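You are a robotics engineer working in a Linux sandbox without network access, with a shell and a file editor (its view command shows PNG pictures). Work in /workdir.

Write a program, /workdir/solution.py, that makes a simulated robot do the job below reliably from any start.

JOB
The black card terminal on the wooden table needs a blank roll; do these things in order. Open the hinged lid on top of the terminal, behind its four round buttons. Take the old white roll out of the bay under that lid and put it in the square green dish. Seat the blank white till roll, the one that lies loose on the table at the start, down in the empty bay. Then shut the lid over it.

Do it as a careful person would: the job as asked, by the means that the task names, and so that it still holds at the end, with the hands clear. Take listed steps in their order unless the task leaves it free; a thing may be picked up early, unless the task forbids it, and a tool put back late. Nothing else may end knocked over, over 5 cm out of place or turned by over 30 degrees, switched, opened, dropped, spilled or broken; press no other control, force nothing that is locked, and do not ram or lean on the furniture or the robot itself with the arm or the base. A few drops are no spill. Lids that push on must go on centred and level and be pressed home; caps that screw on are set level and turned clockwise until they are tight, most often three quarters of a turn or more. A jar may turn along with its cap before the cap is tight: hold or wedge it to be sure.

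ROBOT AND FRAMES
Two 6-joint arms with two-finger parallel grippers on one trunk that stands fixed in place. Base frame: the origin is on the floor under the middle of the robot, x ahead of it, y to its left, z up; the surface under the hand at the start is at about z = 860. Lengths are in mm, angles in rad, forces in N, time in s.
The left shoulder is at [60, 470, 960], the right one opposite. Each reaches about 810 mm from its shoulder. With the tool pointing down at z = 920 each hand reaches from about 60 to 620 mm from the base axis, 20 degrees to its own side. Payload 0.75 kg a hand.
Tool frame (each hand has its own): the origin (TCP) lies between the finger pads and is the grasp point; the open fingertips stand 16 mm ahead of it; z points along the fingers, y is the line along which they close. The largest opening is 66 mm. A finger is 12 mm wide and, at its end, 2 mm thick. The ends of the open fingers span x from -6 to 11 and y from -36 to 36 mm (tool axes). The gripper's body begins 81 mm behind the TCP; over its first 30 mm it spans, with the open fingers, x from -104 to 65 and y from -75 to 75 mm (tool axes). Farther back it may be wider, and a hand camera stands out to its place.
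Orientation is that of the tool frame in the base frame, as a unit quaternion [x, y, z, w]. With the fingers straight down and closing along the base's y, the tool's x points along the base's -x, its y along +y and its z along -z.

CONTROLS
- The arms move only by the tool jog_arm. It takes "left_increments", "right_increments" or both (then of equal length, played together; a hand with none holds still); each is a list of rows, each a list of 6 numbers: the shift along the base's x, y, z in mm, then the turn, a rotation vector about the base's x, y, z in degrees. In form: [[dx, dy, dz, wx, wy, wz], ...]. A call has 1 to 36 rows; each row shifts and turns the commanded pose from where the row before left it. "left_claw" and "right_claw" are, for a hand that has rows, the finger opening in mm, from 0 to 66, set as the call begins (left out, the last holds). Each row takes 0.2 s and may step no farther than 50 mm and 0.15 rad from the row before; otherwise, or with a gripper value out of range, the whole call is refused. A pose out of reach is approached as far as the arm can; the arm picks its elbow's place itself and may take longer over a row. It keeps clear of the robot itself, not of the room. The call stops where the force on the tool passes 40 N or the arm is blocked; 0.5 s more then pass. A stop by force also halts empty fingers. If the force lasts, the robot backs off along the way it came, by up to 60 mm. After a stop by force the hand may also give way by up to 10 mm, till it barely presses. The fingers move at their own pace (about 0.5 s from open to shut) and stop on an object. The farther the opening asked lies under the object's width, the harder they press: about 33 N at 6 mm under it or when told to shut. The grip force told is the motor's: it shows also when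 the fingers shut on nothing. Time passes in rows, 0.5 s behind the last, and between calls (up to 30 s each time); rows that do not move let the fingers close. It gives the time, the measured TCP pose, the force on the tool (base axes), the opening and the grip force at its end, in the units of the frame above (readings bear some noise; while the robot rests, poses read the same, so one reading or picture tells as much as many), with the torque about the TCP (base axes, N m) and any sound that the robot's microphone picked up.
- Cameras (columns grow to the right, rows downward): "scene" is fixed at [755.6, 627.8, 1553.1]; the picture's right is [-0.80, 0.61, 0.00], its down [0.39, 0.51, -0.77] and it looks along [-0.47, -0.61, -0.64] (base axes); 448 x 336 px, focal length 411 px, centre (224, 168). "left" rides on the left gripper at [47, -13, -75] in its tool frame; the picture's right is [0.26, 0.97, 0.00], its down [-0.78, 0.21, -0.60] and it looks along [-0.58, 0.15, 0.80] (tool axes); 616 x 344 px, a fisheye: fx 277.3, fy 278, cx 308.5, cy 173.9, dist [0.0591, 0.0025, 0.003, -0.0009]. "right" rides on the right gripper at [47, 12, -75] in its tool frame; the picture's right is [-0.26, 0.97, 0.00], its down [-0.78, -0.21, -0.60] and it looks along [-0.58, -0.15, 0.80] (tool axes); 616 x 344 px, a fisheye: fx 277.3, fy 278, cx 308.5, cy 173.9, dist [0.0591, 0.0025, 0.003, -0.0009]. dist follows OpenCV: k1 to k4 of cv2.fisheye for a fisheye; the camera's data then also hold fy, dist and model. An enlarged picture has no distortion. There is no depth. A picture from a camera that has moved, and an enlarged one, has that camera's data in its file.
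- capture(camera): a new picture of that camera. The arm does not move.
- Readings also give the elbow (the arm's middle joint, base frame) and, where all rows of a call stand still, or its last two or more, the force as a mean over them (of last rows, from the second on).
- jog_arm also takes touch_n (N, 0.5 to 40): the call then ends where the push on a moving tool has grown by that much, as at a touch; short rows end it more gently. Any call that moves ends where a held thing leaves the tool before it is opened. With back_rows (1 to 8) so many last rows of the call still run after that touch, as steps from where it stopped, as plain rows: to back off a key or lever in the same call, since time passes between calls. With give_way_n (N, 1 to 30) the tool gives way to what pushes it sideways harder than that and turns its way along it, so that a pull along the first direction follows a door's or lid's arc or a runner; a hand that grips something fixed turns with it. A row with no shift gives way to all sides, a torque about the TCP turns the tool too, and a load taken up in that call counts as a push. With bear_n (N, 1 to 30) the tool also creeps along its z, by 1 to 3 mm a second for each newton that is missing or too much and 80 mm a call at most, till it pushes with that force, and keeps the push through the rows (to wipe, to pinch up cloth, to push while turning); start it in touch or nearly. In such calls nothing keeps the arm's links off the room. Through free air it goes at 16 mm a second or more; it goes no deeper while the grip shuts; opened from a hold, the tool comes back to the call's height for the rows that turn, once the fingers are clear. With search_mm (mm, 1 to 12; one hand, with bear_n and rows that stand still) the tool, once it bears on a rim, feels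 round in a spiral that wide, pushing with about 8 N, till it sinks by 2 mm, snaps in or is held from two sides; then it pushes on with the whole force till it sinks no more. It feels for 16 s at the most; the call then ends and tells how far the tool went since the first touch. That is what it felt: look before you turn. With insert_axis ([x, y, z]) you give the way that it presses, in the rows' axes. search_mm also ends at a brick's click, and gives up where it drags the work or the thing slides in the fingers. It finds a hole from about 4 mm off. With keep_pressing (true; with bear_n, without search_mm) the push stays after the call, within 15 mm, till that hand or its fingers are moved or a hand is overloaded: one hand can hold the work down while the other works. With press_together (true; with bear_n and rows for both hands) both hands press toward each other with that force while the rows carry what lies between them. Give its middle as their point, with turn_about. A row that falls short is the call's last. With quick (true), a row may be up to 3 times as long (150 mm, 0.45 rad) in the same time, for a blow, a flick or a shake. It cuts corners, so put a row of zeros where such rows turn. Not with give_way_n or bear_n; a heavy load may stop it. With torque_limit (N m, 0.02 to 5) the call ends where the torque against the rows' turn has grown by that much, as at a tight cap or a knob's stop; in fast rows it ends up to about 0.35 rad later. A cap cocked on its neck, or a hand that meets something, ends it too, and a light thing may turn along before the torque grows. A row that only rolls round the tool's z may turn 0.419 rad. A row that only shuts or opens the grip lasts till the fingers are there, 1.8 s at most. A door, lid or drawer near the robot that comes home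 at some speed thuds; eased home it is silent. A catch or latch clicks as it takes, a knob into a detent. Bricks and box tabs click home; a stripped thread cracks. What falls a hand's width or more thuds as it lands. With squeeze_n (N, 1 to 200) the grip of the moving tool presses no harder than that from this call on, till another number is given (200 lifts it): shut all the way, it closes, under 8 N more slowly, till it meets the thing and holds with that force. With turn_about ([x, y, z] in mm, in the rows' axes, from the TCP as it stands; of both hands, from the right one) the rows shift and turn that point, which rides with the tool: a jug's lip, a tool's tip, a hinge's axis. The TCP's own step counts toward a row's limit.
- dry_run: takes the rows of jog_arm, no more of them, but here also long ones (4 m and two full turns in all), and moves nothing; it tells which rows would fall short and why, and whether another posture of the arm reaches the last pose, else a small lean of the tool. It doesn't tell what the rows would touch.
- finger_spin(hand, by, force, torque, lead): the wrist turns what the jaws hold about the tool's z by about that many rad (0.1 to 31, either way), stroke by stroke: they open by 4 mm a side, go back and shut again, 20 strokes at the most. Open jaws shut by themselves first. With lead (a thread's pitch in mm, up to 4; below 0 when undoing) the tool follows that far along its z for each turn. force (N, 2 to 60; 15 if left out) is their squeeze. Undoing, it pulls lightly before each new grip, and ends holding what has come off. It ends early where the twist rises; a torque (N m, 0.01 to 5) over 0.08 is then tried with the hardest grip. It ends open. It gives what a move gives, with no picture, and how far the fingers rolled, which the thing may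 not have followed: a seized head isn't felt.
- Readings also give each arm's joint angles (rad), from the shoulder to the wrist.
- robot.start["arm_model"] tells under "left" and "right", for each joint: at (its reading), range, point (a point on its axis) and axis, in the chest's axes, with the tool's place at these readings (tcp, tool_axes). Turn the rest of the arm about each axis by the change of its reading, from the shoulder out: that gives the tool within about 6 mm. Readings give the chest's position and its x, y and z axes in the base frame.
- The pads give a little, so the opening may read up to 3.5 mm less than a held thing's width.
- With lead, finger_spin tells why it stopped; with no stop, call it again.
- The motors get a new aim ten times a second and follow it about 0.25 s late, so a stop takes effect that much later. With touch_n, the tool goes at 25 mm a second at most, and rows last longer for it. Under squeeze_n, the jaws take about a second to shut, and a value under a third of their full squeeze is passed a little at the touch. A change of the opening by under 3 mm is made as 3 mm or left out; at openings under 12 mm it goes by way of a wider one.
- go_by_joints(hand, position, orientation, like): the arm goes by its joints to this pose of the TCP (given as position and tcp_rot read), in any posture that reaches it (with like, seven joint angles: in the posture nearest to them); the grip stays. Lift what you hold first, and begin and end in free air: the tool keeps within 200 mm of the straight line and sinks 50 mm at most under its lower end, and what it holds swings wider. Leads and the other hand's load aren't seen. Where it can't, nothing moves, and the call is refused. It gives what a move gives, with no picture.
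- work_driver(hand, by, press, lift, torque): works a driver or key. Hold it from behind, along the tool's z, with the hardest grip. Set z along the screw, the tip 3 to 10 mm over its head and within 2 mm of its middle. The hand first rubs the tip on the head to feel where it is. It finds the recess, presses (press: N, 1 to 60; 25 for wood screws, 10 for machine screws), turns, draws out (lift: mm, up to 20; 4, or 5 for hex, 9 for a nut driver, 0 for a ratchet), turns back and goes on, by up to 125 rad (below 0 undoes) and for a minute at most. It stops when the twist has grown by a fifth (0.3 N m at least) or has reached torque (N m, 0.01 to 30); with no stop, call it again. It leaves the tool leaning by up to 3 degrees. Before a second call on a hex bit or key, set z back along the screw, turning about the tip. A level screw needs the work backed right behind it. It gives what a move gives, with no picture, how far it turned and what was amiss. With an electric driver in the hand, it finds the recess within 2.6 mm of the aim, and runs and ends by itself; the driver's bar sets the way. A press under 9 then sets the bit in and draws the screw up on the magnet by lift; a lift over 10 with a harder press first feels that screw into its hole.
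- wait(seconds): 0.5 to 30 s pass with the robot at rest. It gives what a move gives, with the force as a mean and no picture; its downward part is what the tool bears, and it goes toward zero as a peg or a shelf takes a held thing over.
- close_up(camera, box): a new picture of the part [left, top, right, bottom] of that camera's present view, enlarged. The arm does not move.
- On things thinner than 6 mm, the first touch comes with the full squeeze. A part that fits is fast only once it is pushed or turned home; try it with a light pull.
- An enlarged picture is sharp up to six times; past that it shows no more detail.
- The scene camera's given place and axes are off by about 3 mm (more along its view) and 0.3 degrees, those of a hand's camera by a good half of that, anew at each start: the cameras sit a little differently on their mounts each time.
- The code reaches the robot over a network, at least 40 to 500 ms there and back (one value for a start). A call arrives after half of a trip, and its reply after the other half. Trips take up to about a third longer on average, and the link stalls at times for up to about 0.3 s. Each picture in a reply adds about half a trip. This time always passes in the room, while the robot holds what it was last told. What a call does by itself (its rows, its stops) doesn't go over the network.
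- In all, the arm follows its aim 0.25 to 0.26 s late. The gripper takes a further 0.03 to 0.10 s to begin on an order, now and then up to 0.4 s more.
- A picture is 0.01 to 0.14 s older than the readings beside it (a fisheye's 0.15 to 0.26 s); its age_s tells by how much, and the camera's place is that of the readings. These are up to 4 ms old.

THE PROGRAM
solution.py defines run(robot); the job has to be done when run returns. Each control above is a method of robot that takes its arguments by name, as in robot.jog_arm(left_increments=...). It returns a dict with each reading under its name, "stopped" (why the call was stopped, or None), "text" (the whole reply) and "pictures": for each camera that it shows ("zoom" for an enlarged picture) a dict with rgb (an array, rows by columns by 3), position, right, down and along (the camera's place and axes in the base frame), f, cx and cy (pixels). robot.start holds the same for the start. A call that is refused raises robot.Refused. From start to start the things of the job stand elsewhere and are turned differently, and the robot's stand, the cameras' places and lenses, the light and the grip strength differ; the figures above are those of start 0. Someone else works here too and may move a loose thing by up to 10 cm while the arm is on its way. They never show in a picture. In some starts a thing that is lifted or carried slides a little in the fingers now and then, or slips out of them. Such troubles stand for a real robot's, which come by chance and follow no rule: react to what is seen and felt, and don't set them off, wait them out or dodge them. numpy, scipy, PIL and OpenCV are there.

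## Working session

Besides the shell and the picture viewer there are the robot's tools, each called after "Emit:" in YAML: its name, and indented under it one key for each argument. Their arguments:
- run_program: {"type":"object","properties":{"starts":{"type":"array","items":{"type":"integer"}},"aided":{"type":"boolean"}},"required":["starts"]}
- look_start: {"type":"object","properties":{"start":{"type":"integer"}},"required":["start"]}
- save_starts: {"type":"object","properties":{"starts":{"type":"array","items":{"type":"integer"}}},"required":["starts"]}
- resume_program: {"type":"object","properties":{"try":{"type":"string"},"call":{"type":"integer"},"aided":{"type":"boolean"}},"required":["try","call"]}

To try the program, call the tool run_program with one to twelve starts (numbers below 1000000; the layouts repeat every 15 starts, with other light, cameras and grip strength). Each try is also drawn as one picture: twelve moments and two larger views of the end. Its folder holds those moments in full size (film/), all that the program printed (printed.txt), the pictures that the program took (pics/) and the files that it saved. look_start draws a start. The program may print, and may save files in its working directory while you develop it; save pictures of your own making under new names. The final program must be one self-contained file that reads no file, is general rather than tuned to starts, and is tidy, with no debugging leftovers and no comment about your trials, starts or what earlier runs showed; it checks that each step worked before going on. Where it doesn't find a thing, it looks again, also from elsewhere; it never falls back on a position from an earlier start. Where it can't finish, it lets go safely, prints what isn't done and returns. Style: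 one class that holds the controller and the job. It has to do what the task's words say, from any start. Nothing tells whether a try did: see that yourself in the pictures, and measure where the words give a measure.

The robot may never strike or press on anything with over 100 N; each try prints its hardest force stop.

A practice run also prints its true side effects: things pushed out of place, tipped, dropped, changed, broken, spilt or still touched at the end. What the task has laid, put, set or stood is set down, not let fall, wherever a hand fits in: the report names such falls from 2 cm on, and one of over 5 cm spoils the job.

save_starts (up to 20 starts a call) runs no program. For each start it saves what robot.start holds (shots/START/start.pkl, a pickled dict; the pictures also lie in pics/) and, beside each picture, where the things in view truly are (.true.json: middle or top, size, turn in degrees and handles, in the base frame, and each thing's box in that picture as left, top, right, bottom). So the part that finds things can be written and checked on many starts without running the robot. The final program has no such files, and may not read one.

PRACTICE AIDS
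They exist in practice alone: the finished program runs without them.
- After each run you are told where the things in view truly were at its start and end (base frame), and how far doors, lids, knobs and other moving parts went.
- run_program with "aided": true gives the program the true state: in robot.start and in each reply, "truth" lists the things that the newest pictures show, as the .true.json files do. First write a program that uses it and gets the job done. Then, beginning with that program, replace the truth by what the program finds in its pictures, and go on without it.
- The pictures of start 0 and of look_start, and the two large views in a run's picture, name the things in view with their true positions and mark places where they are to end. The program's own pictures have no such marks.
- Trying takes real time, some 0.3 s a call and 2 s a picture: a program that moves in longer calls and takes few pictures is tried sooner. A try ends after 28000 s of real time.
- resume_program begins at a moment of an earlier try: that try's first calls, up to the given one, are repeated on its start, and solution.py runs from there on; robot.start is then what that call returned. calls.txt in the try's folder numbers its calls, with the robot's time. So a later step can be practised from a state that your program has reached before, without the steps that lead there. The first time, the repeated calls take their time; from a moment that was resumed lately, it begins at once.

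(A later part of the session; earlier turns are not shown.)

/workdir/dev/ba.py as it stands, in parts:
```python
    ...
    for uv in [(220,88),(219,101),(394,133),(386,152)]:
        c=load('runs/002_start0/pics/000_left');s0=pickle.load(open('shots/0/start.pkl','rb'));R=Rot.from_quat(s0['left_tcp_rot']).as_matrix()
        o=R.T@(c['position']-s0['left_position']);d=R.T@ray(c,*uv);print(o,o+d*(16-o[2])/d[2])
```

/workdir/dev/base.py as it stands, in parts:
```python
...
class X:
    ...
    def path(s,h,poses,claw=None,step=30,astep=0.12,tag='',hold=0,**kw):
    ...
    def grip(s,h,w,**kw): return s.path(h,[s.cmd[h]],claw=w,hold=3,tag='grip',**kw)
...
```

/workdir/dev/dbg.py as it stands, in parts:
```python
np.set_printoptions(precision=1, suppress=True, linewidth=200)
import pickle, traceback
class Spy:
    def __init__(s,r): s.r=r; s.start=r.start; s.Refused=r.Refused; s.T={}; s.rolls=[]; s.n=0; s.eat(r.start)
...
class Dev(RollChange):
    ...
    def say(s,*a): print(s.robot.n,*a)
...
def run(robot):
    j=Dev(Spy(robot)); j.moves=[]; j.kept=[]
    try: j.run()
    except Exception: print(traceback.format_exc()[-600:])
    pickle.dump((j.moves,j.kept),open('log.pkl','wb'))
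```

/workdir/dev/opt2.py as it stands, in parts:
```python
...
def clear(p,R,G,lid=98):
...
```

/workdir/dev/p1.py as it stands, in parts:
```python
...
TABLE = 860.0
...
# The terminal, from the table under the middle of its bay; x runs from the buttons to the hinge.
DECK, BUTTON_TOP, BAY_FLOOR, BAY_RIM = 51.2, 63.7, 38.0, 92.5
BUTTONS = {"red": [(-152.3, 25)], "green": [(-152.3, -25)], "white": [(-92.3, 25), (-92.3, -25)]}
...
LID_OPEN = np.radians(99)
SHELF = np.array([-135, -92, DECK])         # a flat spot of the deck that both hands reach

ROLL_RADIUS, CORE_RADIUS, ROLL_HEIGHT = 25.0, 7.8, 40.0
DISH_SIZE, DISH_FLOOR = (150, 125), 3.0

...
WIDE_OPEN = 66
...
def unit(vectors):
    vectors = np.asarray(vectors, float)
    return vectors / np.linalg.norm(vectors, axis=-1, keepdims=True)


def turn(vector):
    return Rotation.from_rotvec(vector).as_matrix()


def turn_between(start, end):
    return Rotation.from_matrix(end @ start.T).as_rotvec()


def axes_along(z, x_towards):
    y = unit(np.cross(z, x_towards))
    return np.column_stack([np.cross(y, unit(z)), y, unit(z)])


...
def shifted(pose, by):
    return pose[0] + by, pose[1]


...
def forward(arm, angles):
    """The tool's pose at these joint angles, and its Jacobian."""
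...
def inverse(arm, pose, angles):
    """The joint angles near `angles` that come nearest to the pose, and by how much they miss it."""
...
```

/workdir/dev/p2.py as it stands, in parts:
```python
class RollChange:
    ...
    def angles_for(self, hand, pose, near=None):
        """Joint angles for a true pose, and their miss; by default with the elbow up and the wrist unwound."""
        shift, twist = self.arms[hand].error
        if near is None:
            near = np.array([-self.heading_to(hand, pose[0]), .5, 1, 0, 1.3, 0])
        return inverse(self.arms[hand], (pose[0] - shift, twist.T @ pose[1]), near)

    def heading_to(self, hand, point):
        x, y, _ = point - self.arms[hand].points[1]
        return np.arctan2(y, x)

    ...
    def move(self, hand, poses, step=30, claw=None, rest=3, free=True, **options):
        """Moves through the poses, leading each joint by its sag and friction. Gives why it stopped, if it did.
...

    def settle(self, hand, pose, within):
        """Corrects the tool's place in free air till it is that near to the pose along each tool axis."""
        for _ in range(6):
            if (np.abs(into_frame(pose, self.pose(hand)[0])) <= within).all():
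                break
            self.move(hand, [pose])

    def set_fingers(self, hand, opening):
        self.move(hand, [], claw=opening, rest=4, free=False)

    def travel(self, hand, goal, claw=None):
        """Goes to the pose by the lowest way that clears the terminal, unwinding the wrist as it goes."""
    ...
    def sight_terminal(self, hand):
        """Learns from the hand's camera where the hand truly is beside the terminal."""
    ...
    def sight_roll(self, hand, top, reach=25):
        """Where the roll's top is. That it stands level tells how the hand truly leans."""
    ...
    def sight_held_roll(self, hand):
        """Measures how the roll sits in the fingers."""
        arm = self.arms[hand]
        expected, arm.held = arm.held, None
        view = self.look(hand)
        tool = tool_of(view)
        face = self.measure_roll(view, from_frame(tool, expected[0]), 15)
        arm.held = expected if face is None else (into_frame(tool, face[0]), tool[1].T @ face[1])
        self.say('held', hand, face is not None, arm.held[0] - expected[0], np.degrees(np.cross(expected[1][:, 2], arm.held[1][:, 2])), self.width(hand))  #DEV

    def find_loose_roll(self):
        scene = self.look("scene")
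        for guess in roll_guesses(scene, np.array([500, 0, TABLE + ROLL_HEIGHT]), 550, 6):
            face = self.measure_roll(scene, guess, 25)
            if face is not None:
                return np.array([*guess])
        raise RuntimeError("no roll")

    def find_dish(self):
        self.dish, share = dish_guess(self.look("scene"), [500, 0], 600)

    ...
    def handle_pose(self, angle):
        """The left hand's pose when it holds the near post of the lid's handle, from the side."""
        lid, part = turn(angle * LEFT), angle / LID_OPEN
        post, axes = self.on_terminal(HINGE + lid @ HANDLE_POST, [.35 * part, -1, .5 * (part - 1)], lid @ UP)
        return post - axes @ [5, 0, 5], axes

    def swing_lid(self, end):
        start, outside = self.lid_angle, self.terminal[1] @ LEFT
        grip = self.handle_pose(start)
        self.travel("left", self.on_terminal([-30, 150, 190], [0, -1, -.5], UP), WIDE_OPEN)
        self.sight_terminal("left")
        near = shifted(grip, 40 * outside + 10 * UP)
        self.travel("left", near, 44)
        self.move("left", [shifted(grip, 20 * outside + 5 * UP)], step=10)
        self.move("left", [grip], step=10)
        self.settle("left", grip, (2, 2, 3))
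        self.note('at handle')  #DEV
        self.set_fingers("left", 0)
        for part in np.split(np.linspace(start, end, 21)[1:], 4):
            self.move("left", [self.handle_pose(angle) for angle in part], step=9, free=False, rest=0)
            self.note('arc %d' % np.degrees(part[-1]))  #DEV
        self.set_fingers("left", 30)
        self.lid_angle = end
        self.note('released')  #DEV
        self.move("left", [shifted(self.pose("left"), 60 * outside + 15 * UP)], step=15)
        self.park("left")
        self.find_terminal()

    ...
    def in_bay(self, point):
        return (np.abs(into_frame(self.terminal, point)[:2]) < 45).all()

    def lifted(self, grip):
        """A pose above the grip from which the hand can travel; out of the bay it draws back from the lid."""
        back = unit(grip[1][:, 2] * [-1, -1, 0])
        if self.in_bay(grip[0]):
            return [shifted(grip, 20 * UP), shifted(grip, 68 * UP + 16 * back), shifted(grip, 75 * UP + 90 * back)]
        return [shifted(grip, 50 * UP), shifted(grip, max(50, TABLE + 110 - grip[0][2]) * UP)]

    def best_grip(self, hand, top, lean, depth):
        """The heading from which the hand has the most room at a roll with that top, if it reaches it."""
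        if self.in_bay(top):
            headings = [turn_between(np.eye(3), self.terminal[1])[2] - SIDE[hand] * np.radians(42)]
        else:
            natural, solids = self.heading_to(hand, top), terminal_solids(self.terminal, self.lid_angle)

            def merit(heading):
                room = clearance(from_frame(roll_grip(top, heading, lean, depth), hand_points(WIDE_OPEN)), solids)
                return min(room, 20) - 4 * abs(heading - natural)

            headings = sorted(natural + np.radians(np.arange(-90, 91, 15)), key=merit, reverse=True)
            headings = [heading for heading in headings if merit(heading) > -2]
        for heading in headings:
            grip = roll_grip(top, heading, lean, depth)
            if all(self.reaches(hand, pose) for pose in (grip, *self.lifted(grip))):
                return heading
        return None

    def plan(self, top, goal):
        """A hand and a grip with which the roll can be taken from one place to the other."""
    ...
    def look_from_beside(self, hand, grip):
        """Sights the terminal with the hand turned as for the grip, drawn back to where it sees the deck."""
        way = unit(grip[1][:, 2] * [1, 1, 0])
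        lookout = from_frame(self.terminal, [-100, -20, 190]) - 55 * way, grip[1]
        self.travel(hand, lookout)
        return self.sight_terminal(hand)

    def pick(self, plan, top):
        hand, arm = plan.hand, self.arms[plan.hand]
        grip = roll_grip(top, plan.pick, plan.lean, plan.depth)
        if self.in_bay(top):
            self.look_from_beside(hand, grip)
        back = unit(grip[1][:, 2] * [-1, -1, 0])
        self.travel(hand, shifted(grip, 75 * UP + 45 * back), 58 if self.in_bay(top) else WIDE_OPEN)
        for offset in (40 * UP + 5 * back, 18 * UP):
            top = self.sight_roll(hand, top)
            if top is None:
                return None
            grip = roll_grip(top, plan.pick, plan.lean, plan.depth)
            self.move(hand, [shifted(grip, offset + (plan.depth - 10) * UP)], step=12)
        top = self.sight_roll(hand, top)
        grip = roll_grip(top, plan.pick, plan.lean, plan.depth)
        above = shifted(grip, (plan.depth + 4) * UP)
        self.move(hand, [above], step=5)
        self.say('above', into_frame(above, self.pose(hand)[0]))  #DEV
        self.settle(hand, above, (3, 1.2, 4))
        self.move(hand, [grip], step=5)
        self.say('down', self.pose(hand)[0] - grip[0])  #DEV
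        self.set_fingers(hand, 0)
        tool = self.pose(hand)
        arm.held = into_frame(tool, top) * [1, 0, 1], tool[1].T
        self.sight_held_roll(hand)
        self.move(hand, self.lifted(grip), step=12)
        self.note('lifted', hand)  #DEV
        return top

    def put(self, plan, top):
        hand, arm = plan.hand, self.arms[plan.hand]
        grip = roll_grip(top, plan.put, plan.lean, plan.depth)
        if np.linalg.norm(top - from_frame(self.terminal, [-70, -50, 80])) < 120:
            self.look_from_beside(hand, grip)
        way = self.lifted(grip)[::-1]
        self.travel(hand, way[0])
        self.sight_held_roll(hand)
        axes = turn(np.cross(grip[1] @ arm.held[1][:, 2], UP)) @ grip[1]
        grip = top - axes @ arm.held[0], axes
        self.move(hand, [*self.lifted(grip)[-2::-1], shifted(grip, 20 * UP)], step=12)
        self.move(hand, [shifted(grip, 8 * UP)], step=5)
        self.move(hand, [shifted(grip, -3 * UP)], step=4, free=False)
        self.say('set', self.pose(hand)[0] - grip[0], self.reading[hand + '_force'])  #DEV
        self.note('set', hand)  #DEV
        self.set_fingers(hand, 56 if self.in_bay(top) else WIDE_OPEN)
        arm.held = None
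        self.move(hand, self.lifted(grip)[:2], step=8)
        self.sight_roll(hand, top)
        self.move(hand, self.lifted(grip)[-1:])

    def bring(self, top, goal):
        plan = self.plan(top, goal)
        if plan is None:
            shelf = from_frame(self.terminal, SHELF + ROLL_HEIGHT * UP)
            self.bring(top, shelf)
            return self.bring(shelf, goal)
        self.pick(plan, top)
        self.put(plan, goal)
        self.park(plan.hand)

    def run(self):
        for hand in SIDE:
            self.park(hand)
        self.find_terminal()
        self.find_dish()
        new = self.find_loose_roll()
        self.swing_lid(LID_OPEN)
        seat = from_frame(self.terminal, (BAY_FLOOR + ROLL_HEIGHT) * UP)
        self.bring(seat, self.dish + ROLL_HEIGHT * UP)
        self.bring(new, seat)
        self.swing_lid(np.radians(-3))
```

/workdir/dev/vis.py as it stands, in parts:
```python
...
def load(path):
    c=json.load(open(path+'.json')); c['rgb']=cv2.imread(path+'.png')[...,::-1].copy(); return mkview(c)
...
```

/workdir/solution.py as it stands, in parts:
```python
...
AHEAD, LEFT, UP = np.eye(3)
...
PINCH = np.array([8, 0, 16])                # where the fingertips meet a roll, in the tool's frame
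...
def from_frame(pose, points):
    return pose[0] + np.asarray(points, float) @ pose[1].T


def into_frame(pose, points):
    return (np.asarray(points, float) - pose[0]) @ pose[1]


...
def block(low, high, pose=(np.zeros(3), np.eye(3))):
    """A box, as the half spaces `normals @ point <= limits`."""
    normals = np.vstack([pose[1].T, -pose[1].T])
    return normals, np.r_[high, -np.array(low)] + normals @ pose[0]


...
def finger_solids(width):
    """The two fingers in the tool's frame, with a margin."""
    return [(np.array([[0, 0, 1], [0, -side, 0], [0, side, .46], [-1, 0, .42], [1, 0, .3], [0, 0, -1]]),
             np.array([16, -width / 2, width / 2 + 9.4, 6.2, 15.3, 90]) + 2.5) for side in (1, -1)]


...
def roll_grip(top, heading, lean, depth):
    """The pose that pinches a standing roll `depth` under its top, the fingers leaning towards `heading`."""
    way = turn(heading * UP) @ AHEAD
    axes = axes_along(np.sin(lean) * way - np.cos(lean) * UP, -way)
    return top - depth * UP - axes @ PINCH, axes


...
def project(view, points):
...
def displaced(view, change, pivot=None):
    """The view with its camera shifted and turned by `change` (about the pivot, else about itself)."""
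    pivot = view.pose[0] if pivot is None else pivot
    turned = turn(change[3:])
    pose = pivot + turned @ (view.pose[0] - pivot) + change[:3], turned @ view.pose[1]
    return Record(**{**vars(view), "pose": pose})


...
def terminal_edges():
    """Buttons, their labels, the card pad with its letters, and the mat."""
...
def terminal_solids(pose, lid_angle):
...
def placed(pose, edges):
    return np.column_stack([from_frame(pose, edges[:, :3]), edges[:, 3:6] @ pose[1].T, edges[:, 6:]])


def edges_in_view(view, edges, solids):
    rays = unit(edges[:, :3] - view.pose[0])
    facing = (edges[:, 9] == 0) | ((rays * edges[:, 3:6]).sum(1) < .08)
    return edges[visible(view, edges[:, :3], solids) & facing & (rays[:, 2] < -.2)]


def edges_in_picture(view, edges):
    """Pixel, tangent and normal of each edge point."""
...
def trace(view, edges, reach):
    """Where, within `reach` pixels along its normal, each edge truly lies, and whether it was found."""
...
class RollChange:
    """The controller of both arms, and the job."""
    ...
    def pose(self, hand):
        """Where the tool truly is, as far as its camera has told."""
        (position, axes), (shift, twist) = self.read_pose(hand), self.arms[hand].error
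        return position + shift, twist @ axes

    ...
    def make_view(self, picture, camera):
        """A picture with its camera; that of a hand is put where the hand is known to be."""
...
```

View /workdir/m.png

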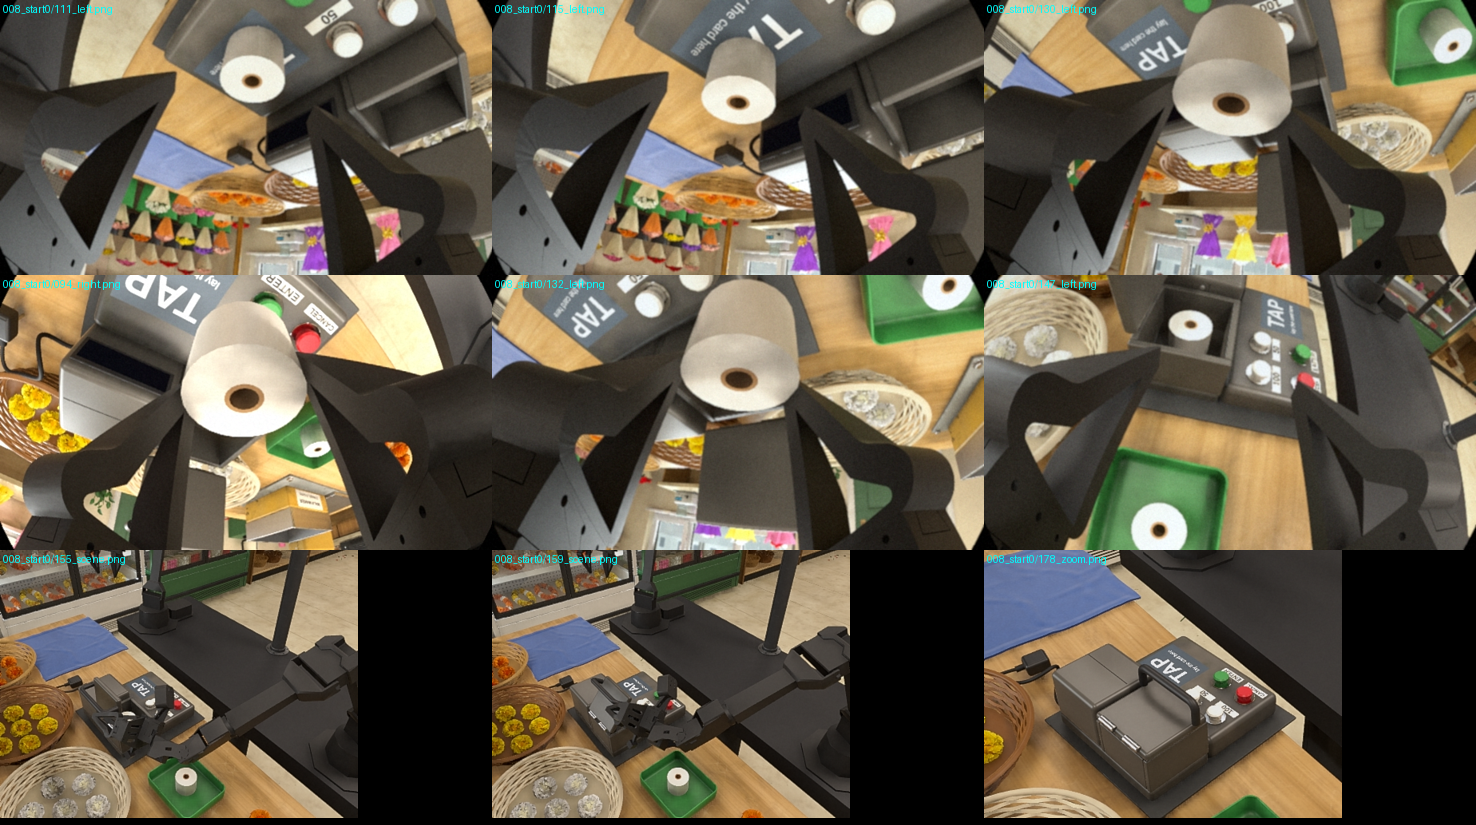

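```bash
cd /workdir; cat > dev/t.py <<'EOF'
import pickle,sys
sys.path.insert(0,'/workdir')
from solution import *
np.set_printoptions(precision=0, suppress=True, linewidth=200)
M,K=pickle.load(open('runs/008_start0/log.pkl','rb'))
for n,h,q0,q1,r,aim,play,sag in M:
    if h=='left' and (n<48 or n>122): print(n,np.round(q1,2).tolist(),'dq',1e3*(q1-q0),'err',1e3*(r-q1),'lag',1e3*(aim-r),'play',play)
EOF
python3 dev/t.py; sed -n 146,156p runs/008_start0/calls.txt | cut -c1-200
```

```text
1 [0.41, -0.33, 1.68, -0.0, 1.8, -0.05] dq [ -631.  -559.   737.    -1.  -190. -1095.] err [-11.   5. -12.  14.  17.  -2.] lag [  8. -23.  23. -16. -23.   0.] play [-1. -1.  1. -1. -1. -1.]
8 [0.17, 0.22, 1.69, 1.17, 1.28, 1.33] dq [-231.  552.   19. 1158. -535. 1386.] err [ 13. -13.  29. -35. -33.  26.] lag [  2.  27.  -7.  24.  10. -22.] play [ 1.  1.  1.  1. -1.  1.]
10 [0.31, 0.35, 1.71, 1.25, 1.08, 1.23] dq [ 126.  141.   -4.  113. -162. -120.] err [ -2.   4. -11.  -3.   5.   4.] lag [  3.  23. -18.  27.   5. -30.] play [ 1.  1. -1.  1. -1. -1.]
11 [0.35, 0.38, 1.69, 1.27, 1.04, 1.25] dq [ 46.  22. -13.  19. -43.   7.] err [  2.  -5.   9.   9. -10.  -8.] lag [  1.  27. -27.  18.  15. -18.] play [ 1.  1. -1.  1. -1.  1.]
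12 [0.39, 0.41, 1.66, 1.28, 1.01, 1.26] dq [ 41.  34. -38.   5. -26.  21.] err [-3.  4. -6. -7.  6.  4.] lag [  4.  23. -21.  25.   9. -21.] play [ 1.  1. -1.  1. -1.  1.]
25 [0.22, 0.5, 1.55, 1.82, 1.08, 2.76] dq [-123.  -73.   72.  -76.  104.   37.] err [ -5.  20. -17. -24.  15.  21.] lag [  2. -33.  18.  43.   6. -42.] play [-1. -1.  1. -1.  1.  1.]
27 [0.42, -0.32, 1.68, -0.02, 1.78, -0.03] dq [  210.  -835.   153. -1822.   688. -2812.] err [-10. -14.  -4.  59.  26. -54.] lag [ 19. -19.  23. -16. -20.   8.] play [ 1. -1.  1. -1.  1. -1.]
30 [0.97, 0.2, 1.41, -0.16, 1.15, 0.35] dq [ 564.  534. -267. -192. -660.  440.] err [ 13.  -3.  23.   1. -24.   1.] lag [  6.  20. -22. -18.  -8.  11.] play [ 1.  1. -1. -1. -1.  1.]
32 [0.77, 0.38, 1.25, -0.06, 1.07, 0.11] dq [-219.  178. -189.   97.  -57. -244.] err [-6.  3.  6.  8. -9. -8.] lag [  5.  17. -28. -20.   2.  15.] play [-1.  1. -1.  1. -1. -1.]
35 [0.76, 0.55, 1.08, -0.06, 1.06, 0.1] dq [  -4.  168. -170.   -6.    7.   -3.] err [ 1. -4. 10. -2.  2. -1.] lag [  4.  21. -39. -24.  12.  17.] play [-1.  1. -1. -1.  1. -1.]
38 [0.76, 0.58, 1.11, -0.06, 1.01, 0.1] dq [ -1.  33.  13.   1. -55.   4.] err [ 0.  3.  0. -7. -3.  8.] lag [  4.  18. -17. -14.   3.  13.] play [-1.  1.  1. -0. -1.  1.]
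41 [0.76, 0.58, 1.12, -0.06, 1.0, 0.1] dq [ -0.  -3.  12.   6. -10.  -6.] err [ 0.  3.  5.  3. -1. -1.] lag [  3. -15. -22. -14.   5.  10.] play [-1. -1.  1.  1. -1. -1.]
42 [0.76, 0.59, 1.15, -0.06, 0.96, 0.11] dq [ -0.   5.  28.  -5. -40.   4.] err [-1. -2. -8.  5.  7. -5.] lag [  4.  17. -13. -25.  -2.  20.] play [-1.  1.  1. -1. -1.  1.]
46 [0.78, 0.22, 1.48, -0.07, 1.0, 0.12] dq [  21. -362.  330.  -16.   37.   27.] err [ 1.  5. -6. -2.  1.  5.] lag [ 10. -24.  -7. -23.  -4.  15.] play [ 1. -1.  1. -1. -1.  1.]
124 [0.79, 0.22, 1.48, -0.08, 1.0, 0.13] dq [  14. -282.  413.  -15. -131.   28.] err [-0. -6.  2. -5. -4.  1.] lag [  7. -19.  -9. -13.  -5.  12.] play [ 1. -1.  1. -1. -1.  1.]
125 [0.43, -0.34, 1.69, -0.01, 1.76, -0.04] dq [-355. -556.  207.   80.  769. -175.] err [-12.  -2. -34.   6.  22.   1.] lag [ 11. -17.   6. -13. -15.   8.] play [-1. -1. -1.  1.  1. -1.]
126 [0.2, 0.18, 1.75, 1.22, 1.18, 1.3] dq [-219.  525.   99. 1215. -606. 1342.] err [ 15.  -9.  31. -41. -30.  38.] lag [  4.  28.  -5.  28.   3. -27.] play [ 1.  1.  1.  1. -1.  1.]
129 [0.27, 0.48, 1.61, 1.94, 0.97, -3.05] dq [   61.   301.  -172.   762.  -174. -4396.] err [ -8.  13. -12. -13.  15.  38.] lag [ 11.  15. -15.  41. -12. -28.] play [ 1.  1. -1.  1. -1. -1.]
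130 [0.32, 0.51, 1.58, 1.97, 0.94, -3.05] dq [ 49.  16. -19.  42. -49. -38.] err [-3.  3. -8. -1.  2. 39.] lag [ 14.  12.  -8.  42. -14. -29.] play [ 1.  1. -1.  1. -1. -1.]
131 [0.36, 0.54, 1.54, 1.99, 0.91, -3.05] dq [ 43.  27. -28.  28. -36. -39.] err [-21. -11.  12.   4.  -6.  36.] lag [ 35.  22. -20.  38.  -8. -26.] play [ 1.  1. -1.  1. -1. -1.]
132 [0.36, 0.54, 1.54, 1.99, 0.91, -3.05] dq [ 21.  11. -12.  -4.   6. -36.] err [-4.  0. -1. -2.  1. 39.] lag [ 38.  22. -18.  34.   3. -29.] play [ 1.  1. -1. -1.  1. -1.]
150 [0.3, 0.3, 1.75, 1.28, 1.07, -3.04] dq [-129.  -95.   94.  -40.  111.  -36.] err [ 30.  12. -11.   1.  20.  31.] lag [  2. -26.  14.  32. -17. -31.] play [-1. -1.  1. -1.  1. -1.]
152 [0.42, -0.32, 1.69, -0.02, 1.78, -0.04] dq [   89.  -625.   -52. -1299.   692.  2976.] err [-11.  -9. -11.  50.   5. -50.] lag [ 20. -17.  25. -18. -23.  23.] play [ 1. -1.  1. -1.  1.  1.]
146 283.1 s jog_arm
147 283.1 s capture
148 284.7 s jog_arm
149 284.8 s capture
150 287.0 s jog_arm
151 295.8 s jog_arm
152 296.6 s jog_arm
153 296.6 s capture
154 296.8 s close_up
```

```bash
cd /workdir; cat > dev/t.py <<'EOF'
import pickle,sys
sys.path.insert(0,'/workdir')
from solution import *
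np.set_printoptions(precision=1, suppress=True, linewidth=200)
st=pickle.load(open('shots/0/start.pkl','rb'))
j=RollChange(Record(start=st)); j.terminal=(np.array([497.5,75,860]),np.eye(3)); E=placed(j.terminal,terminal_edges()); S=terminal_solids(j.terminal,1.7)
def test(hand,pose,held,w):
    arm=j.arms[hand]; v=j.make_view(st['pictures'][hand],hand); v.own_parts=finger_solids(w)
    if held:
        top=pose[0]+pose[1]@PINCH+10*UP
        v.own_parts.append(block((-27,-27,-42),(27,27,2),(into_frame(pose,top),pose[1].T)))
    v.pose=(from_frame(pose,arm.mount[0]),pose[1]@arm.mount[1])
    F=edges_in_view(v,E,S)
    if len(F)<20: return len(F),99
    px,t,n=edges_in_picture(v,F); J=[]
    for k in range(6):
        d=np.zeros(6); d[k]=1 if k<3 else .005
        J.append(((project(displaced(v,d,pose[0]),F[:,:3])-px)*n).sum(1))
    J=np.array(J).T; C=np.linalg.inv(J.T@J+1e-3*np.eye(6))
    return len(F),np.sqrt(np.trace(C[:3,:3]))
for hand,head,lean in (('left',-42,26),('right',50,12)):
  R=roll_grip(np.zeros(3),np.radians(head),np.radians(lean),10)[1]
  for held,w in ((1,48),(0,66)):
    out=[]
    for x in range(-260,-60,20):
        for y in range(-220,200,20):
            for z in (150,180,210,240):
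                p=from_frame(j.terminal,[x,y,z]); n,s=test(hand,(p,R),held,w); out.append((round(s,2),n,x,y,z))
    out=sorted(o for o in out if o[1]>110)
    print(hand,held,[tuple(map(float,o)) for o in out[:4]],'\n    most',[tuple(map(float,o)) for o in sorted(out,key=lambda o:o[0]/o[1])[:4]])
EOF
python3 dev/t.py
```

```text
left 1 [(0.79, 115.0, -200.0, -60.0, 150.0), (0.83, 116.0, -200.0, -80.0, 150.0), (0.87, 142.0, -220.0, -80.0, 150.0), (0.88, 126.0, -220.0, -60.0, 150.0)] 
    most [(0.93, 166.0, -220.0, -120.0, 150.0), (0.92, 158.0, -220.0, -100.0, 150.0), (0.87, 142.0, -220.0, -80.0, 150.0), (1.0, 158.0, -220.0, -140.0, 150.0)]
left 0 [(0.51, 165.0, -160.0, 0.0, 150.0), (0.54, 183.0, -180.0, -20.0, 150.0), (0.54, 189.0, -180.0, 0.0, 150.0), (0.54, 206.0, -200.0, -20.0, 150.0)] 
    most [(0.54, 206.0, -200.0, -20.0, 150.0), (0.57, 202.0, -200.0, 0.0, 150.0), (0.54, 189.0, -180.0, 0.0, 150.0), (0.57, 197.0, -200.0, -40.0, 150.0)]
right 1 [(0.98, 157.0, -200.0, 80.0, 150.0), (0.98, 169.0, -220.0, 80.0, 150.0), (1.0, 164.0, -220.0, 100.0, 150.0), (1.01, 121.0, -180.0, 40.0, 150.0)] 
    most [(0.98, 169.0, -220.0, 80.0, 150.0), (1.0, 164.0, -220.0, 100.0, 150.0), (1.19, 191.0, -240.0, 100.0, 180.0), (0.98, 157.0, -200.0, 80.0, 150.0)]
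right 0 [(0.56, 174.0, -140.0, -60.0, 150.0), (0.56, 182.0, -160.0, -60.0, 150.0), (0.56, 189.0, -160.0, -40.0, 150.0), (0.56, 199.0, -180.0, -60.0, 150.0)] 
    most [(0.56, 199.0, -180.0, -60.0, 150.0), (0.57, 201.0, -180.0, -40.0, 150.0), (0.59, 206.0, -200.0, -60.0, 150.0), (0.6, 203.0, -200.0, -40.0, 150.0)]
```

```bash
cd /workdir; python3 - <<'EOF'
s=open('dev/p2.py').read()
def rep(a,b):
    global s
    assert s.count(a)==1,a
    s=s.replace(a,b)
rep('''        shift, twist = self.arms[hand].error
        if near is None:
            near = np.array([-self.heading_to(hand, pose[0]), .5, 1, 0, 1.3, 0])
        return inverse(self.arms[hand], (pose[0] - shift, twist.T @ pose[1]), near)
''','''        arm = self.arms[hand]
        pose = pose[0] - arm.error[0], arm.error[1].T @ pose[1]
        if near is None:
            near = np.array([-self.heading_to(hand, pose[0]), .5, 1, 0, 1.3, 0])
            pointed = forward(arm, near)[0][1]
            pointed = turn(np.cross(pointed[:, 2], pose[1][:, 2])) @ pointed
            near = inverse(arm, (pose[0], axes_along(pose[1][:, 2], pointed[:, 0])), near)[0]
            roll = -turn_between(forward(arm, near)[0][1], pose[1]) @ pose[1][:, 2]
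            near[5] = (near[5] + roll + np.pi) % (2 * np.pi) - np.pi
        return inverse(arm, pose, near)
''')
rep('''        self.set_fingers("left", 0)
''','''        self.set_fingers("left", 0, squeeze_n=12)
''')
rep('''        self.set_fingers("left", 30)
''','''        self.set_fingers("left", 30, squeeze_n=200)
''')
rep('''    def set_fingers(self, hand, opening):
        self.move(hand, [], claw=opening, rest=4, free=False)
''','''    def set_fingers(self, hand, opening, **options):
        self.move(hand, [], claw=opening, rest=5, free=False, **options)
''')
rep('''        way = unit(grip[1][:, 2] * [1, 1, 0])
        lookout = from_frame(self.terminal, [-100, -20, 190]) - 55 * way, grip[1]
        self.travel(hand, lookout)
        return self.sight_terminal(hand)
''','''        self.travel(hand, (from_frame(self.terminal, [-170, -5 if hand == "left" else -55, 165]), grip[1]), WIDE_OPEN)
        return self.sight_terminal(hand)
''')
rep('''        if self.in_bay(top):
            self.look_from_beside(hand, grip)
        back = unit(grip[1][:, 2] * [-1, -1, 0])
        self.travel(hand, shifted(grip, 75 * UP + 45 * back), 58 if self.in_bay(top) else WIDE_OPEN)
''','''        back, tight = unit(grip[1][:, 2] * [-1, -1, 0]), self.in_bay(top)
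        self.travel(hand, shifted(grip, 75 * UP + 45 * back), 62 if tight else WIDE_OPEN)
''')
rep('''        self.settle(hand, above, (3, 1.2, 4))
        self.move(hand, [grip], step=5)
        self.say('down', self.pose(hand)[0] - grip[0])  #DEV
''','''        self.settle(hand, above, (4, 2, 5))
        if tight:
            self.move(hand, [shifted(grip, 5 * UP)], step=5)
            self.say('half', self.pose(hand)[0] - grip[0])  #DEV
            self.set_fingers(hand, 56)
        self.move(hand, [grip], step=5)
        self.say('down', self.pose(hand)[0] - grip[0])  #DEV
        self.settle(hand, grip, (3, 3, 2), 2)
        self.say('down', self.pose(hand)[0] - grip[0], self.reading[hand + '_force'])  #DEV
''')
rep('''    def settle(self, hand, pose, within):''','''    def settle(self, hand, pose, within, tries=6):''')
rep('''        for _ in range(6):
            if (np.abs(into''','''        for _ in range(tries):
            if (np.abs(into''')
rep('''        if np.linalg.norm(top - from_frame(self.terminal, [-70, -50, 80])) < 120:
            self.look_from_beside(hand, grip)
''','''        if plan.error:
            arm.error = plan.error
''')
rep('''        self.pick(plan, top)
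''','''        plan.error = None
        if self.in_bay(top):
            self.look_from_beside(plan.hand, roll_grip(top, plan.pick, plan.lean, plan.depth))
        elif np.linalg.norm(goal - from_frame(self.terminal, [-70, -50, 80])) < 120:
            self.look_from_beside(plan.hand, roll_grip(goal, plan.put, plan.lean, plan.depth))
            plan.error = self.arms[plan.hand].error
        self.pick(plan, top)
''')
rep('''        self.sight_roll(hand, top)
        self.move(hand, self.lifted(grip)[-1:])
''','''        self.sight_roll(hand, top)
        self.move(hand, self.lifted(grip)[-1:])
''')
rep('''        self.bring(seat, self.dish + ROLL_HEIGHT * UP)
''','''        self.find_dish()
        self.bring(seat, self.dish + ROLL_HEIGHT * UP)
        new = self.find_loose_roll()
''')
rep('''        new = self.find_loose_roll()
        self.swing_lid(LID_OPEN)
''','''        self.swing_lid(LID_OPEN)
''')
rep('''np.array([500, 0, TABLE + ROLL_HEIGHT]), 550, 6)''','''np.array([500, -300, TABLE + ROLL_HEIGHT]), 250, 6)''')
s=s.replace('top = self.sight_roll(hand, top)\n            if','top = self.sight_roll(hand, top, 60)\n            if')
open('dev/p2.py','w').write(s)
s=open('dev/p1.py').read()
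s=s.replace('DECK, BUTTON_TOP, BAY_FLOOR, BAY_RIM = 51.2','DECK, BUTTON_TOP, BAY_FLOOR, BAY_RIM = 51.2').replace('-92, DECK])','-92, 50])').replace('(150, 125), 3.0','(150, 125), 4.0')
open('dev/p1.py','w').write(s)
s=open('dev/dbg.py').read()
s=s.replace("import pickle, traceback\n","import pickle, traceback, builtins\nLOG=[]\ndef print(*a):\n    LOG.append(' '.join(str(x) for x in a))\n    if not isinstance(a[0],int): builtins.print(LOG[-1][:260])\n")
s=s.replace("j.kept=[]\n    try","j.kept=[]; LOG.clear()\n    try").replace("[-600:]","[-250:]")
s+="    open('log.txt','w').write('\\n'.join(LOG)+'\\n')\n"
open('dev/dbg.py','w').write(s)
EOF
cat > dev/mk.sh <<'EOF'
cd /workdir; cat dev/p1.py dev/p2.py dev/dbg.py $1 > solution.py; python3 -c "import solution"
EOF
sh dev/mk.sh; cat > dev/t.py <<'EOF'
import pickle,sys
sys.path.insert(0,'/workdir')
from solution import *
import builtins; print=builtins.print
np.set_printoptions(precision=2, suppress=True, linewidth=200)
st=pickle.load(open('shots/0/start.pkl','rb'))
j=RollChange(Record(start=st))
for b in ((497,125),(547,25),(497,-25)):
    j.terminal=(np.array([*b,860]),np.eye(3))
    for a in (0,.8,1.73): print(j.angles_for('left',j.handle_pose(a)))
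    print(j.plan(from_frame(j.terminal,[0,0,78]),np.array([480,280,904.])))
    print(j.angles_for('right',roll_grip(np.array([350,-250,900.]),2,.2,10)))
EOF
sed -i 's/^j=RollChange(Record(start=st))/RollChange.say=lambda s,*a:None\nj=RollChange(Record(start=st))/' dev/t.py; python3 dev/t.py
```

```text
(array([0.27, 0.36, 1.73, 1.27, 1.13, 1.18]), np.float64(0.0015334547872788132))
(array([0.25, 0.34, 1.7 , 1.51, 1.1 , 1.96]), np.float64(0.002073225653865649))
(array([0.23, 0.52, 1.56, 1.88, 1.08, 2.72]), np.float64(0.001722708004745747))
namespace(hand='left', lean=np.float64(0.4188790204786391), depth=10, pick=np.float64(-0.7330382858376184), put=np.float64(-0.42463449818954063))
(array([ 0.55,  0.13,  1.96,  0.23,  1.04, -1.56]), np.float64(0.0003716819993198082))
(array([0.44, 0.61, 1.3 , 1.22, 1.04, 1.43]), np.float64(0.0020800691347696446))
(array([0.42, 0.59, 1.28, 1.46, 0.95, 2.17]), np.float64(0.0028735096317056954))
(array([0.39, 0.78, 1.08, 1.82, 0.88, 2.92]), np.float64(0.0027361773849030884))
namespace(hand='left', lean=np.float64(0.49741883681838395), depth=10, pick=np.float64(-0.7330382858376184), put=np.float64(-0.42463449818954063))
(array([ 0.55,  0.13,  1.96,  0.23,  1.04, -1.56]), np.float64(0.0003716819993198082))
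(array([0.58, 0.55, 1.41, 1.28, 0.9 , 1.42]), np.float64(0.0026977876924315965))
(array([0.55, 0.52, 1.4 , 1.54, 0.82, 2.11]), np.float64(0.003665330146359306))
(array([0.52, 0.7 , 1.24, 1.97, 0.79, 2.78]), np.float64(0.0028853982643742104))
namespace(hand='left', lean=np.float64(0.49741883681838395), depth=10, pick=np.float64(-0.7330382858376184), put=np.float64(-0.42463449818954063))
(array([ 0.55,  0.13,  1.96,  0.23,  1.04, -1.56]), np.float64(0.0003716819993198082))
```

Emit:
run_program:
  starts: [1,2,4,10]
  aided: true

```text
start 1: the program ran to its end; ended at 272 s after 154 calls; force stops 0; side effects: none; picture: runs/009_start1/film.png
truly, at the start (base frame, mm): card terminal lid middle [494.0, 26.0, 962.0], turned to -0.0 degrees (shut 0.0, open 100.0); foam dish middle [400.0, 197.0, 877.0], turned -91.0 degrees; till roll middle [397.0, -297.0, 880.0], turned -97.0 degrees; card terminal cancel button middle [345.0, 50.0, 921.0], slid to -0.0 (shut 0.0, open 6.0); card terminal enter button middle [345.0, 0.0, 921.0], slid to -0.0 (shut 0.0, open 6.0); card terminal hundred button middle [405.0, 50.0, 921.0], slid to -0.0 (shut 0.0, open 6.0); card terminal fifty button middle [405.0, 0.0, 921.0], slid to -0.0 (shut 0.0, open 6.0); card terminal middle [425.0, -30.0, 915.0], turned -90.0 degrees; card terminal cord middle [546.0, -210.0, 898.0]; card terminal plug middle [530.0, -270.0, 881.0], turned 90.0 degrees; marigold head middle [399.0, 400.0, 874.0], turned 90.0 degrees
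truly, at the end (base frame, mm): card terminal lid middle [490.0, 34.0, 962.0], turned to -0.0 degrees (shut 0.0, open 100.0); till roll middle [400.0, 190.0, 884.0], turned 4.0 degrees; foam dish middle [400.0, 197.0, 877.0], turned -91.0 degrees; till roll middle [361.0, -63.0, 930.0], turned -74.0 degrees; marigold head middle [399.0, 400.0, 874.0], turned 90.0 degrees; microfibre cloth middle [439.0, -529.0, 863.0], its own corners [[613.0, -689.0, 863.0], [598.0, -367.0, 863.0], [276.0, -375.0, 861.0], [290.0, -698.0, 863.0]], 100% lying open; card terminal plug middle [530.0, -270.0, 881.0], turned 90.0 degrees; card terminal cancel button middle [340.0, 53.0, 921.0], slid to -0.0 (shut 0.0, open 6.0); card terminal hundred button middle [400.0, 55.0, 921.0], slid to -0.0 (shut 0.0, open 6.0); card terminal cord middle [546.0, -206.0, 898.0]; card terminal enter button middle [342.0, 3.0, 921.0], slid to -0.0 (shut 0.0, open 6.0); card terminal fifty button middle [402.0, 5.0, 921.0], slid to -0.0 (shut 0.0, open 6.0); card terminal middle [422.0, -25.0, 915.0], turned -88.0 degrees
truly, parts that move: card terminal lid turns from 0 (shut) to 100 (open) degrees: -0 at the start, -0 to 97.3 on the way, -0 at the end; card terminal cancel button slides from 0 (shut) to 6 (open) mm: -0 at the start, -0 to -0 on the way, -0 at the end; card terminal enter button slides from 0 (shut) to 6 (open) mm: -0 at the start, -0 to -0 on the way, -0 at the end; card terminal hundred button slides from 0 (shut) to 6 (open) mm: -0 at the start, -0 to -0 on the way, -0 at the end; card terminal fifty button slides from 0 (shut) to 6 (open) mm: -0 at the start, -0 to -0 on the way, -0 at the end; garland table tissue drawer slides from 0 (shut) to 330 (open) mm: 0 at the start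, 0 to 0 on the way, 0 at the end; garland table hook drawer slides from 0 (shut) to 330 (open) mm: 0 at the start, 0 to 0 on the way, 0 at the end
  STOP 113 stopped in row 8 (left hand): the held thing left the tool; the commanded pose is now the measured one [] [9.2, -17.1, 6.9] [-1.8, -0.9, 0.0]
  SOUND 147 heard: thud

start 2: the program ran to its end; ended at 118 s after 65 calls; force stops 0; side effects: none; picture: runs/009_start2/film.png
truly, at the start (base frame, mm): card terminal lid middle [494.0, 126.0, 962.0], turned to -0.0 degrees (shut 0.0, open 100.0); foam dish middle [425.0, 345.0, 877.0], turned 171.0 degrees; till roll middle [331.0, -123.0, 880.0], turned -168.0 degrees; card terminal cancel button middle [345.0, 150.0, 921.0], slid to -0.0 (shut 0.0, open 6.0); card terminal enter button middle [345.0, 100.0, 921.0], slid to -0.0 (shut 0.0, open 6.0); card terminal hundred button middle [405.0, 150.0, 921.0], slid to -0.0 (shut 0.0, open 6.0); card terminal fifty button middle [405.0, 100.0, 921.0], slid to -0.0 (shut 0.0, open 6.0); card terminal middle [425.0, 70.0, 915.0], turned -90.0 degrees; microfibre cloth middle [439.0, -429.0, 863.0], its own corners [[613.0, -589.0, 863.0], [598.0, -267.0, 863.0], [276.0, -275.0, 861.0], [290.0, -598.0, 863.0]], 100% lying open; marigold head middle [399.0, 500.0, 874.0], turned 90.0 degrees
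truly, at the end (base frame, mm): card terminal lid middle [555.0, 126.0, 1020.0], turned to 97.0 degrees (shut 0.0, open 100.0); till roll middle [425.0, 349.0, 884.0], turned 25.0 degrees; foam dish middle [425.0, 345.0, 877.0], turned 171.0 degrees; card terminal roll bay top [498.0, 124.0, 898.0], turned -90.0 degrees; microfibre cloth middle [439.0, -429.0, 863.0], its own corners [[613.0, -589.0, 863.0], [598.0, -267.0, 863.0], [276.0, -275.0, 861.0], [290.0, -598.0, 863.0]], 100% lying open; marigold head middle [399.0, 500.0, 874.0], turned 90.0 degrees; card terminal cancel button middle [345.0, 149.0, 921.0], slid to -0.0 (shut 0.0, open 6.0); card terminal hundred button middle [405.0, 149.0, 921.0], slid to -0.0 (shut 0.0, open 6.0); marigold head middle [380.0, 590.0, 874.0], turned 140.0 degrees; card terminal enter button middle [346.0, 99.0, 921.0], slid to -0.0 (shut 0.0, open 6.0); card terminal fifty button middle [406.0, 99.0, 921.0], slid to -0.0 (shut 0.0, open 6.0); card terminal plug middle [530.0, -170.0, 881.0], turned 90.0 degrees; marigold head middle [400.0, 679.0, 874.0], turned -170.0 degrees; card terminal cord middle [546.0, -110.0, 898.0]; card terminal middle [426.0, 69.0, 915.0], turned -90.0 degrees
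truly, parts that move: card terminal lid turns from 0 (shut) to 100 (open) degrees: -0 at the start, -0 to 97 on the way, 97 at the end; card terminal cancel button slides from 0 (shut) to 6 (open) mm: -0 at the start, -0 to -0 on the way, -0 at the end; card terminal enter button slides from 0 (shut) to 6 (open) mm: -0 at the start, -0 to -0 on the way, -0 at the end; card terminal hundred button slides from 0 (shut) to 6 (open) mm: -0 at the start, -0 to -0 on the way, -0 at the end; card terminal fifty button slides from 0 (shut) to 6 (open) mm: -0 at the start, -0 to -0 on the way, -0 at the end; garland table tissue drawer slides from 0 (shut) to 330 (open) mm: 0 at the start, 0 to 0 on the way, 0 at the end; garland table seed drawer slides from 0 (shut) to 330 (open) mm: 0 at the start, 0 to 0 on the way, 0 at the end; garland table hook drawer slides from 0 (shut) to 330 (open) mm: 0 at the start, 0 to 0 on the way, 0 at the end
File "solution.py", line 819, in run
    try: j.run()
         ~~~~~^^
  File "solution.py", line 774, in run
    new = self.find_loose_roll()
  File "solution.py", line 609, in find_loose_roll
    raise RuntimeError("no roll")
RuntimeError: no roll

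start 4: the program ran to its end; ended at 292 s after 158 calls; force stops 1, the hardest at 40 N; side effects: none; picture: runs/009_start4/film.png
truly, at the start (base frame, mm): card terminal lid middle [494.0, -23.0, 962.0], turned to -0.0 degrees (shut 0.0, open 100.0); foam dish middle [416.0, 208.0, 877.0], turned 138.0 degrees; till roll middle [316.0, -349.0, 880.0], turned 152.0 degrees; card terminal enter button middle [345.0, -50.0, 921.0], slid to -0.0 (shut 0.0, open 6.0); card terminal cancel button middle [345.0, 0.0, 921.0], slid to -0.0 (shut 0.0, open 6.0); card terminal fifty button middle [405.0, -50.0, 921.0], slid to -0.0 (shut 0.0, open 6.0); card terminal hundred button middle [405.0, 0.0, 921.0], slid to -0.0 (shut 0.0, open 6.0); card terminal middle [425.0, -80.0, 915.0], turned -90.0 degrees; marigold head middle [399.0, 350.0, 874.0], turned 90.0 degrees; card terminal cord middle [546.0, -260.0, 898.0]; card terminal plug middle [530.0, -320.0, 881.0], turned 90.0 degrees; marigold head middle [379.0, 440.0, 874.0], turned 140.0 degrees
truly, at the end (base frame, mm): card terminal lid middle [482.0, -23.0, 991.0], turned to 30.9 degrees (shut 0.0, open 100.0); till roll middle [472.0, -30.0, 918.0], turned 12.0 degrees; foam dish middle [416.0, 208.0, 877.0], turned 138.0 degrees; till roll middle [458.0, -29.0, 958.0], turned -155.0 degrees; marigold head middle [399.0, 350.0, 874.0], turned 90.0 degrees; card terminal plug middle [531.0, -320.0, 881.0], turned 84.0 degrees; card terminal enter button middle [332.0, -76.0, 921.0], slid to -0.0 (shut 0.0, open 6.0); card terminal cord middle [555.0, -260.0, 896.0]; microfibre cloth middle [440.0, -579.0, 863.0], its own corners [[613.0, -739.0, 863.0], [598.0, -417.0,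 863.0], [276.0, -425.0, 861.0], [291.0, -748.0, 863.0]], 100% lying open; card terminal fifty button middle [391.0, -66.0, 921.0], slid to -0.0 (shut 0.0, open 6.0); card terminal middle [416.0, -92.0, 915.0], turned -80.0 degrees; card terminal cancel button middle [324.0, -26.0, 921.0], slid to -0.0 (shut 0.0, open 6.0); card terminal hundred button middle [383.0, -16.0, 921.0], slid to -0.0 (shut 0.0, open 6.0)
truly, parts that move: card terminal lid turns from 0 (shut) to 100 (open) degrees: -0 at the start, -0 to 96.5 on the way, 30.9 at the end; card terminal enter button slides from 0 (shut) to 6 (open) mm: -0 at the start, -0 to -0 on the way, -0 at the end; card terminal cancel button slides from 0 (shut) to 6 (open) mm: -0 at the start, -0 to -0 on the way, -0 at the end; card terminal fifty button slides from 0 (shut) to 6 (open) mm: -0 at the start, -0 to -0 on the way, -0 at the end; card terminal hundred button slides from 0 (shut) to 6 (open) mm: -0 at the start, -0 to -0 on the way, -0 at the end; garland table tissue drawer slides from 0 (shut) to 330 (open) mm: 0 at the start, 0 to 0 on the way, 0 at the end; garland table hook drawer slides from 0 (shut) to 330 (open) mm: 0 at the start, 0 to 0 on the way, 0 at the end; garland table seed drawer slides from 0 (shut) to 330 (open) mm: 0 at the start, 0 to 0 on the way, 0 at the end
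  STOP 47 stopped in row 5 (left hand): the held thing left the tool; the commanded pose is now the measured one [] [2.0, -2.2, 2.1] [1.3, 0.8, 3.0]
  STOP 49 None ['the arm can: row 3 (row 3: joint 3 at its end (1 is at the shoulder); short by 20.0 mm and 0.017 rad)'] [-3.2, 4.0, -4.1] [1.6, 1.8, 3.0]
  STOP 148 stopped in row 8 (left hand): the held thing left the tool; the commanded pose is now the measured one [] [-1.3, 1.1, -0.6] [0.8, 0.6, 0.0]
  STOP 150 stopped in row 11 (left hand): the force on the tool passed its limit at 40 N (the readings are from after the stop); the commanded pose is now the measured one [] [-2.8, 1.8, 1.2] [0.4, 0.7, -0.4]

start 10: the program ran to its end; ended at 176 s after 102 calls; force stops 0; side effects: none; picture: runs/009_start10/film.png
truly, at the start (base frame, mm): card terminal lid middle [544.0, 26.0, 962.0], turned to -0.0 degrees (shut 0.0, open 100.0); foam dish middle [517.0, 253.0, 877.0], turned 153.0 degrees; till roll middle [424.0, -320.0, 880.0], turned 69.0 degrees; card terminal enter button middle [395.0, 0.0, 921.0], slid to -0.0 (shut 0.0, open 6.0); card terminal cancel button middle [395.0, 50.0, 921.0], slid to -0.0 (shut 0.0, open 6.0); card terminal fifty button middle [455.0, 0.0, 921.0], slid to -0.0 (shut 0.0, open 6.0); card terminal hundred button middle [455.0, 50.0, 921.0], slid to -0.0 (shut 0.0, open 6.0); card terminal middle [475.0, -30.0, 915.0], turned -90.0 degrees; card terminal cord middle [596.0, -210.0, 898.0]; marigold head middle [449.0, 400.0, 874.0], turned 90.0 degrees; card terminal plug middle [580.0, -270.0, 881.0], turned 90.0 degrees
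truly, at the end (base frame, mm): card terminal lid middle [605.0, 28.0, 1020.0], turned to 96.9 degrees (shut 0.0, open 100.0); till roll middle [515.0, 249.0, 884.0], turned 18.0 degrees; foam dish middle [518.0, 253.0, 877.0], turned 153.0 degrees; till roll middle [423.0, -321.0, 880.0], turned 66.0 degrees; card terminal roll bay top [547.0, 26.0, 898.0], turned -89.0 degrees; card terminal hundred button middle [455.0, 49.0, 921.0], slid to -0.0 (shut 0.0, open 6.0); card terminal fifty button middle [456.0, -1.0, 921.0], slid to -0.0 (shut 0.0, open 6.0); card terminal cancel button middle [395.0, 49.0, 921.0], slid to -0.0 (shut 0.0, open 6.0); card terminal enter button middle [396.0, -1.0, 921.0], slid to -0.0 (shut 0.0, open 6.0); card terminal middle [476.0, -30.0, 915.0], turned -89.0 degrees; chrysanthemum head middle [718.0, 85.0, 879.0], turned -16.0 degrees; chrysanthemum head middle [718.0, 155.0, 879.0], turned -156.0 degrees; cane basket middle [780.0, 120.0, 889.0], turned 90.0 degrees; chrysanthemum head middle [780.0, 47.0, 879.0], turned -162.0 degrees; chrysanthemum head middle [779.0, 120.0, 879.0], turned 84.0 degrees; card terminal cord middle [596.0, -210.0, 898.0]
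truly, parts that move: card terminal lid turns from 0 (shut) to 100 (open) degrees: -0 at the start, -0 to 96.9 on the way, 96.9 at the end; card terminal enter button slides from 0 (shut) to 6 (open) mm: -0 at the start, -0 to -0 on the way, -0 at the end; card terminal cancel button slides from 0 (shut) to 6 (open) mm: -0 at the start, -0 to -0 on the way, -0 at the end; card terminal fifty button slides from 0 (shut) to 6 (open) mm: -0 at the start, -0 to -0 on the way, -0 at the end; card terminal hundred button slides from 0 (shut) to 6 (open) mm: -0 at the start, -0 to -0 on the way, -0 at the end; garland table tissue drawer slides from 0 (shut) to 330 (open) mm: 0 at the start, 0 to 0 on the way, 0 at the end; garland table hook drawer slides from 0 (shut) to 330 (open) mm: 0 at the start, 0 to 0 on the way, 0 at the end
  STOP 81 stopped in row 7 (right hand): the held thing left the tool; the commanded pose is now the measured one [] [-3.2, 0.8, -3.5] [-1.4, -1.1, -1.2]
~~~~~~~~^^^^^^
  File "solution.py", line 599, in sight_held_roll
    face = self.measure_roll(view, from_frame(tool, expected[0]), 15)
                                                    ~~~~~~~~^^^
TypeError: 'NoneType' object is not subscriptable
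```

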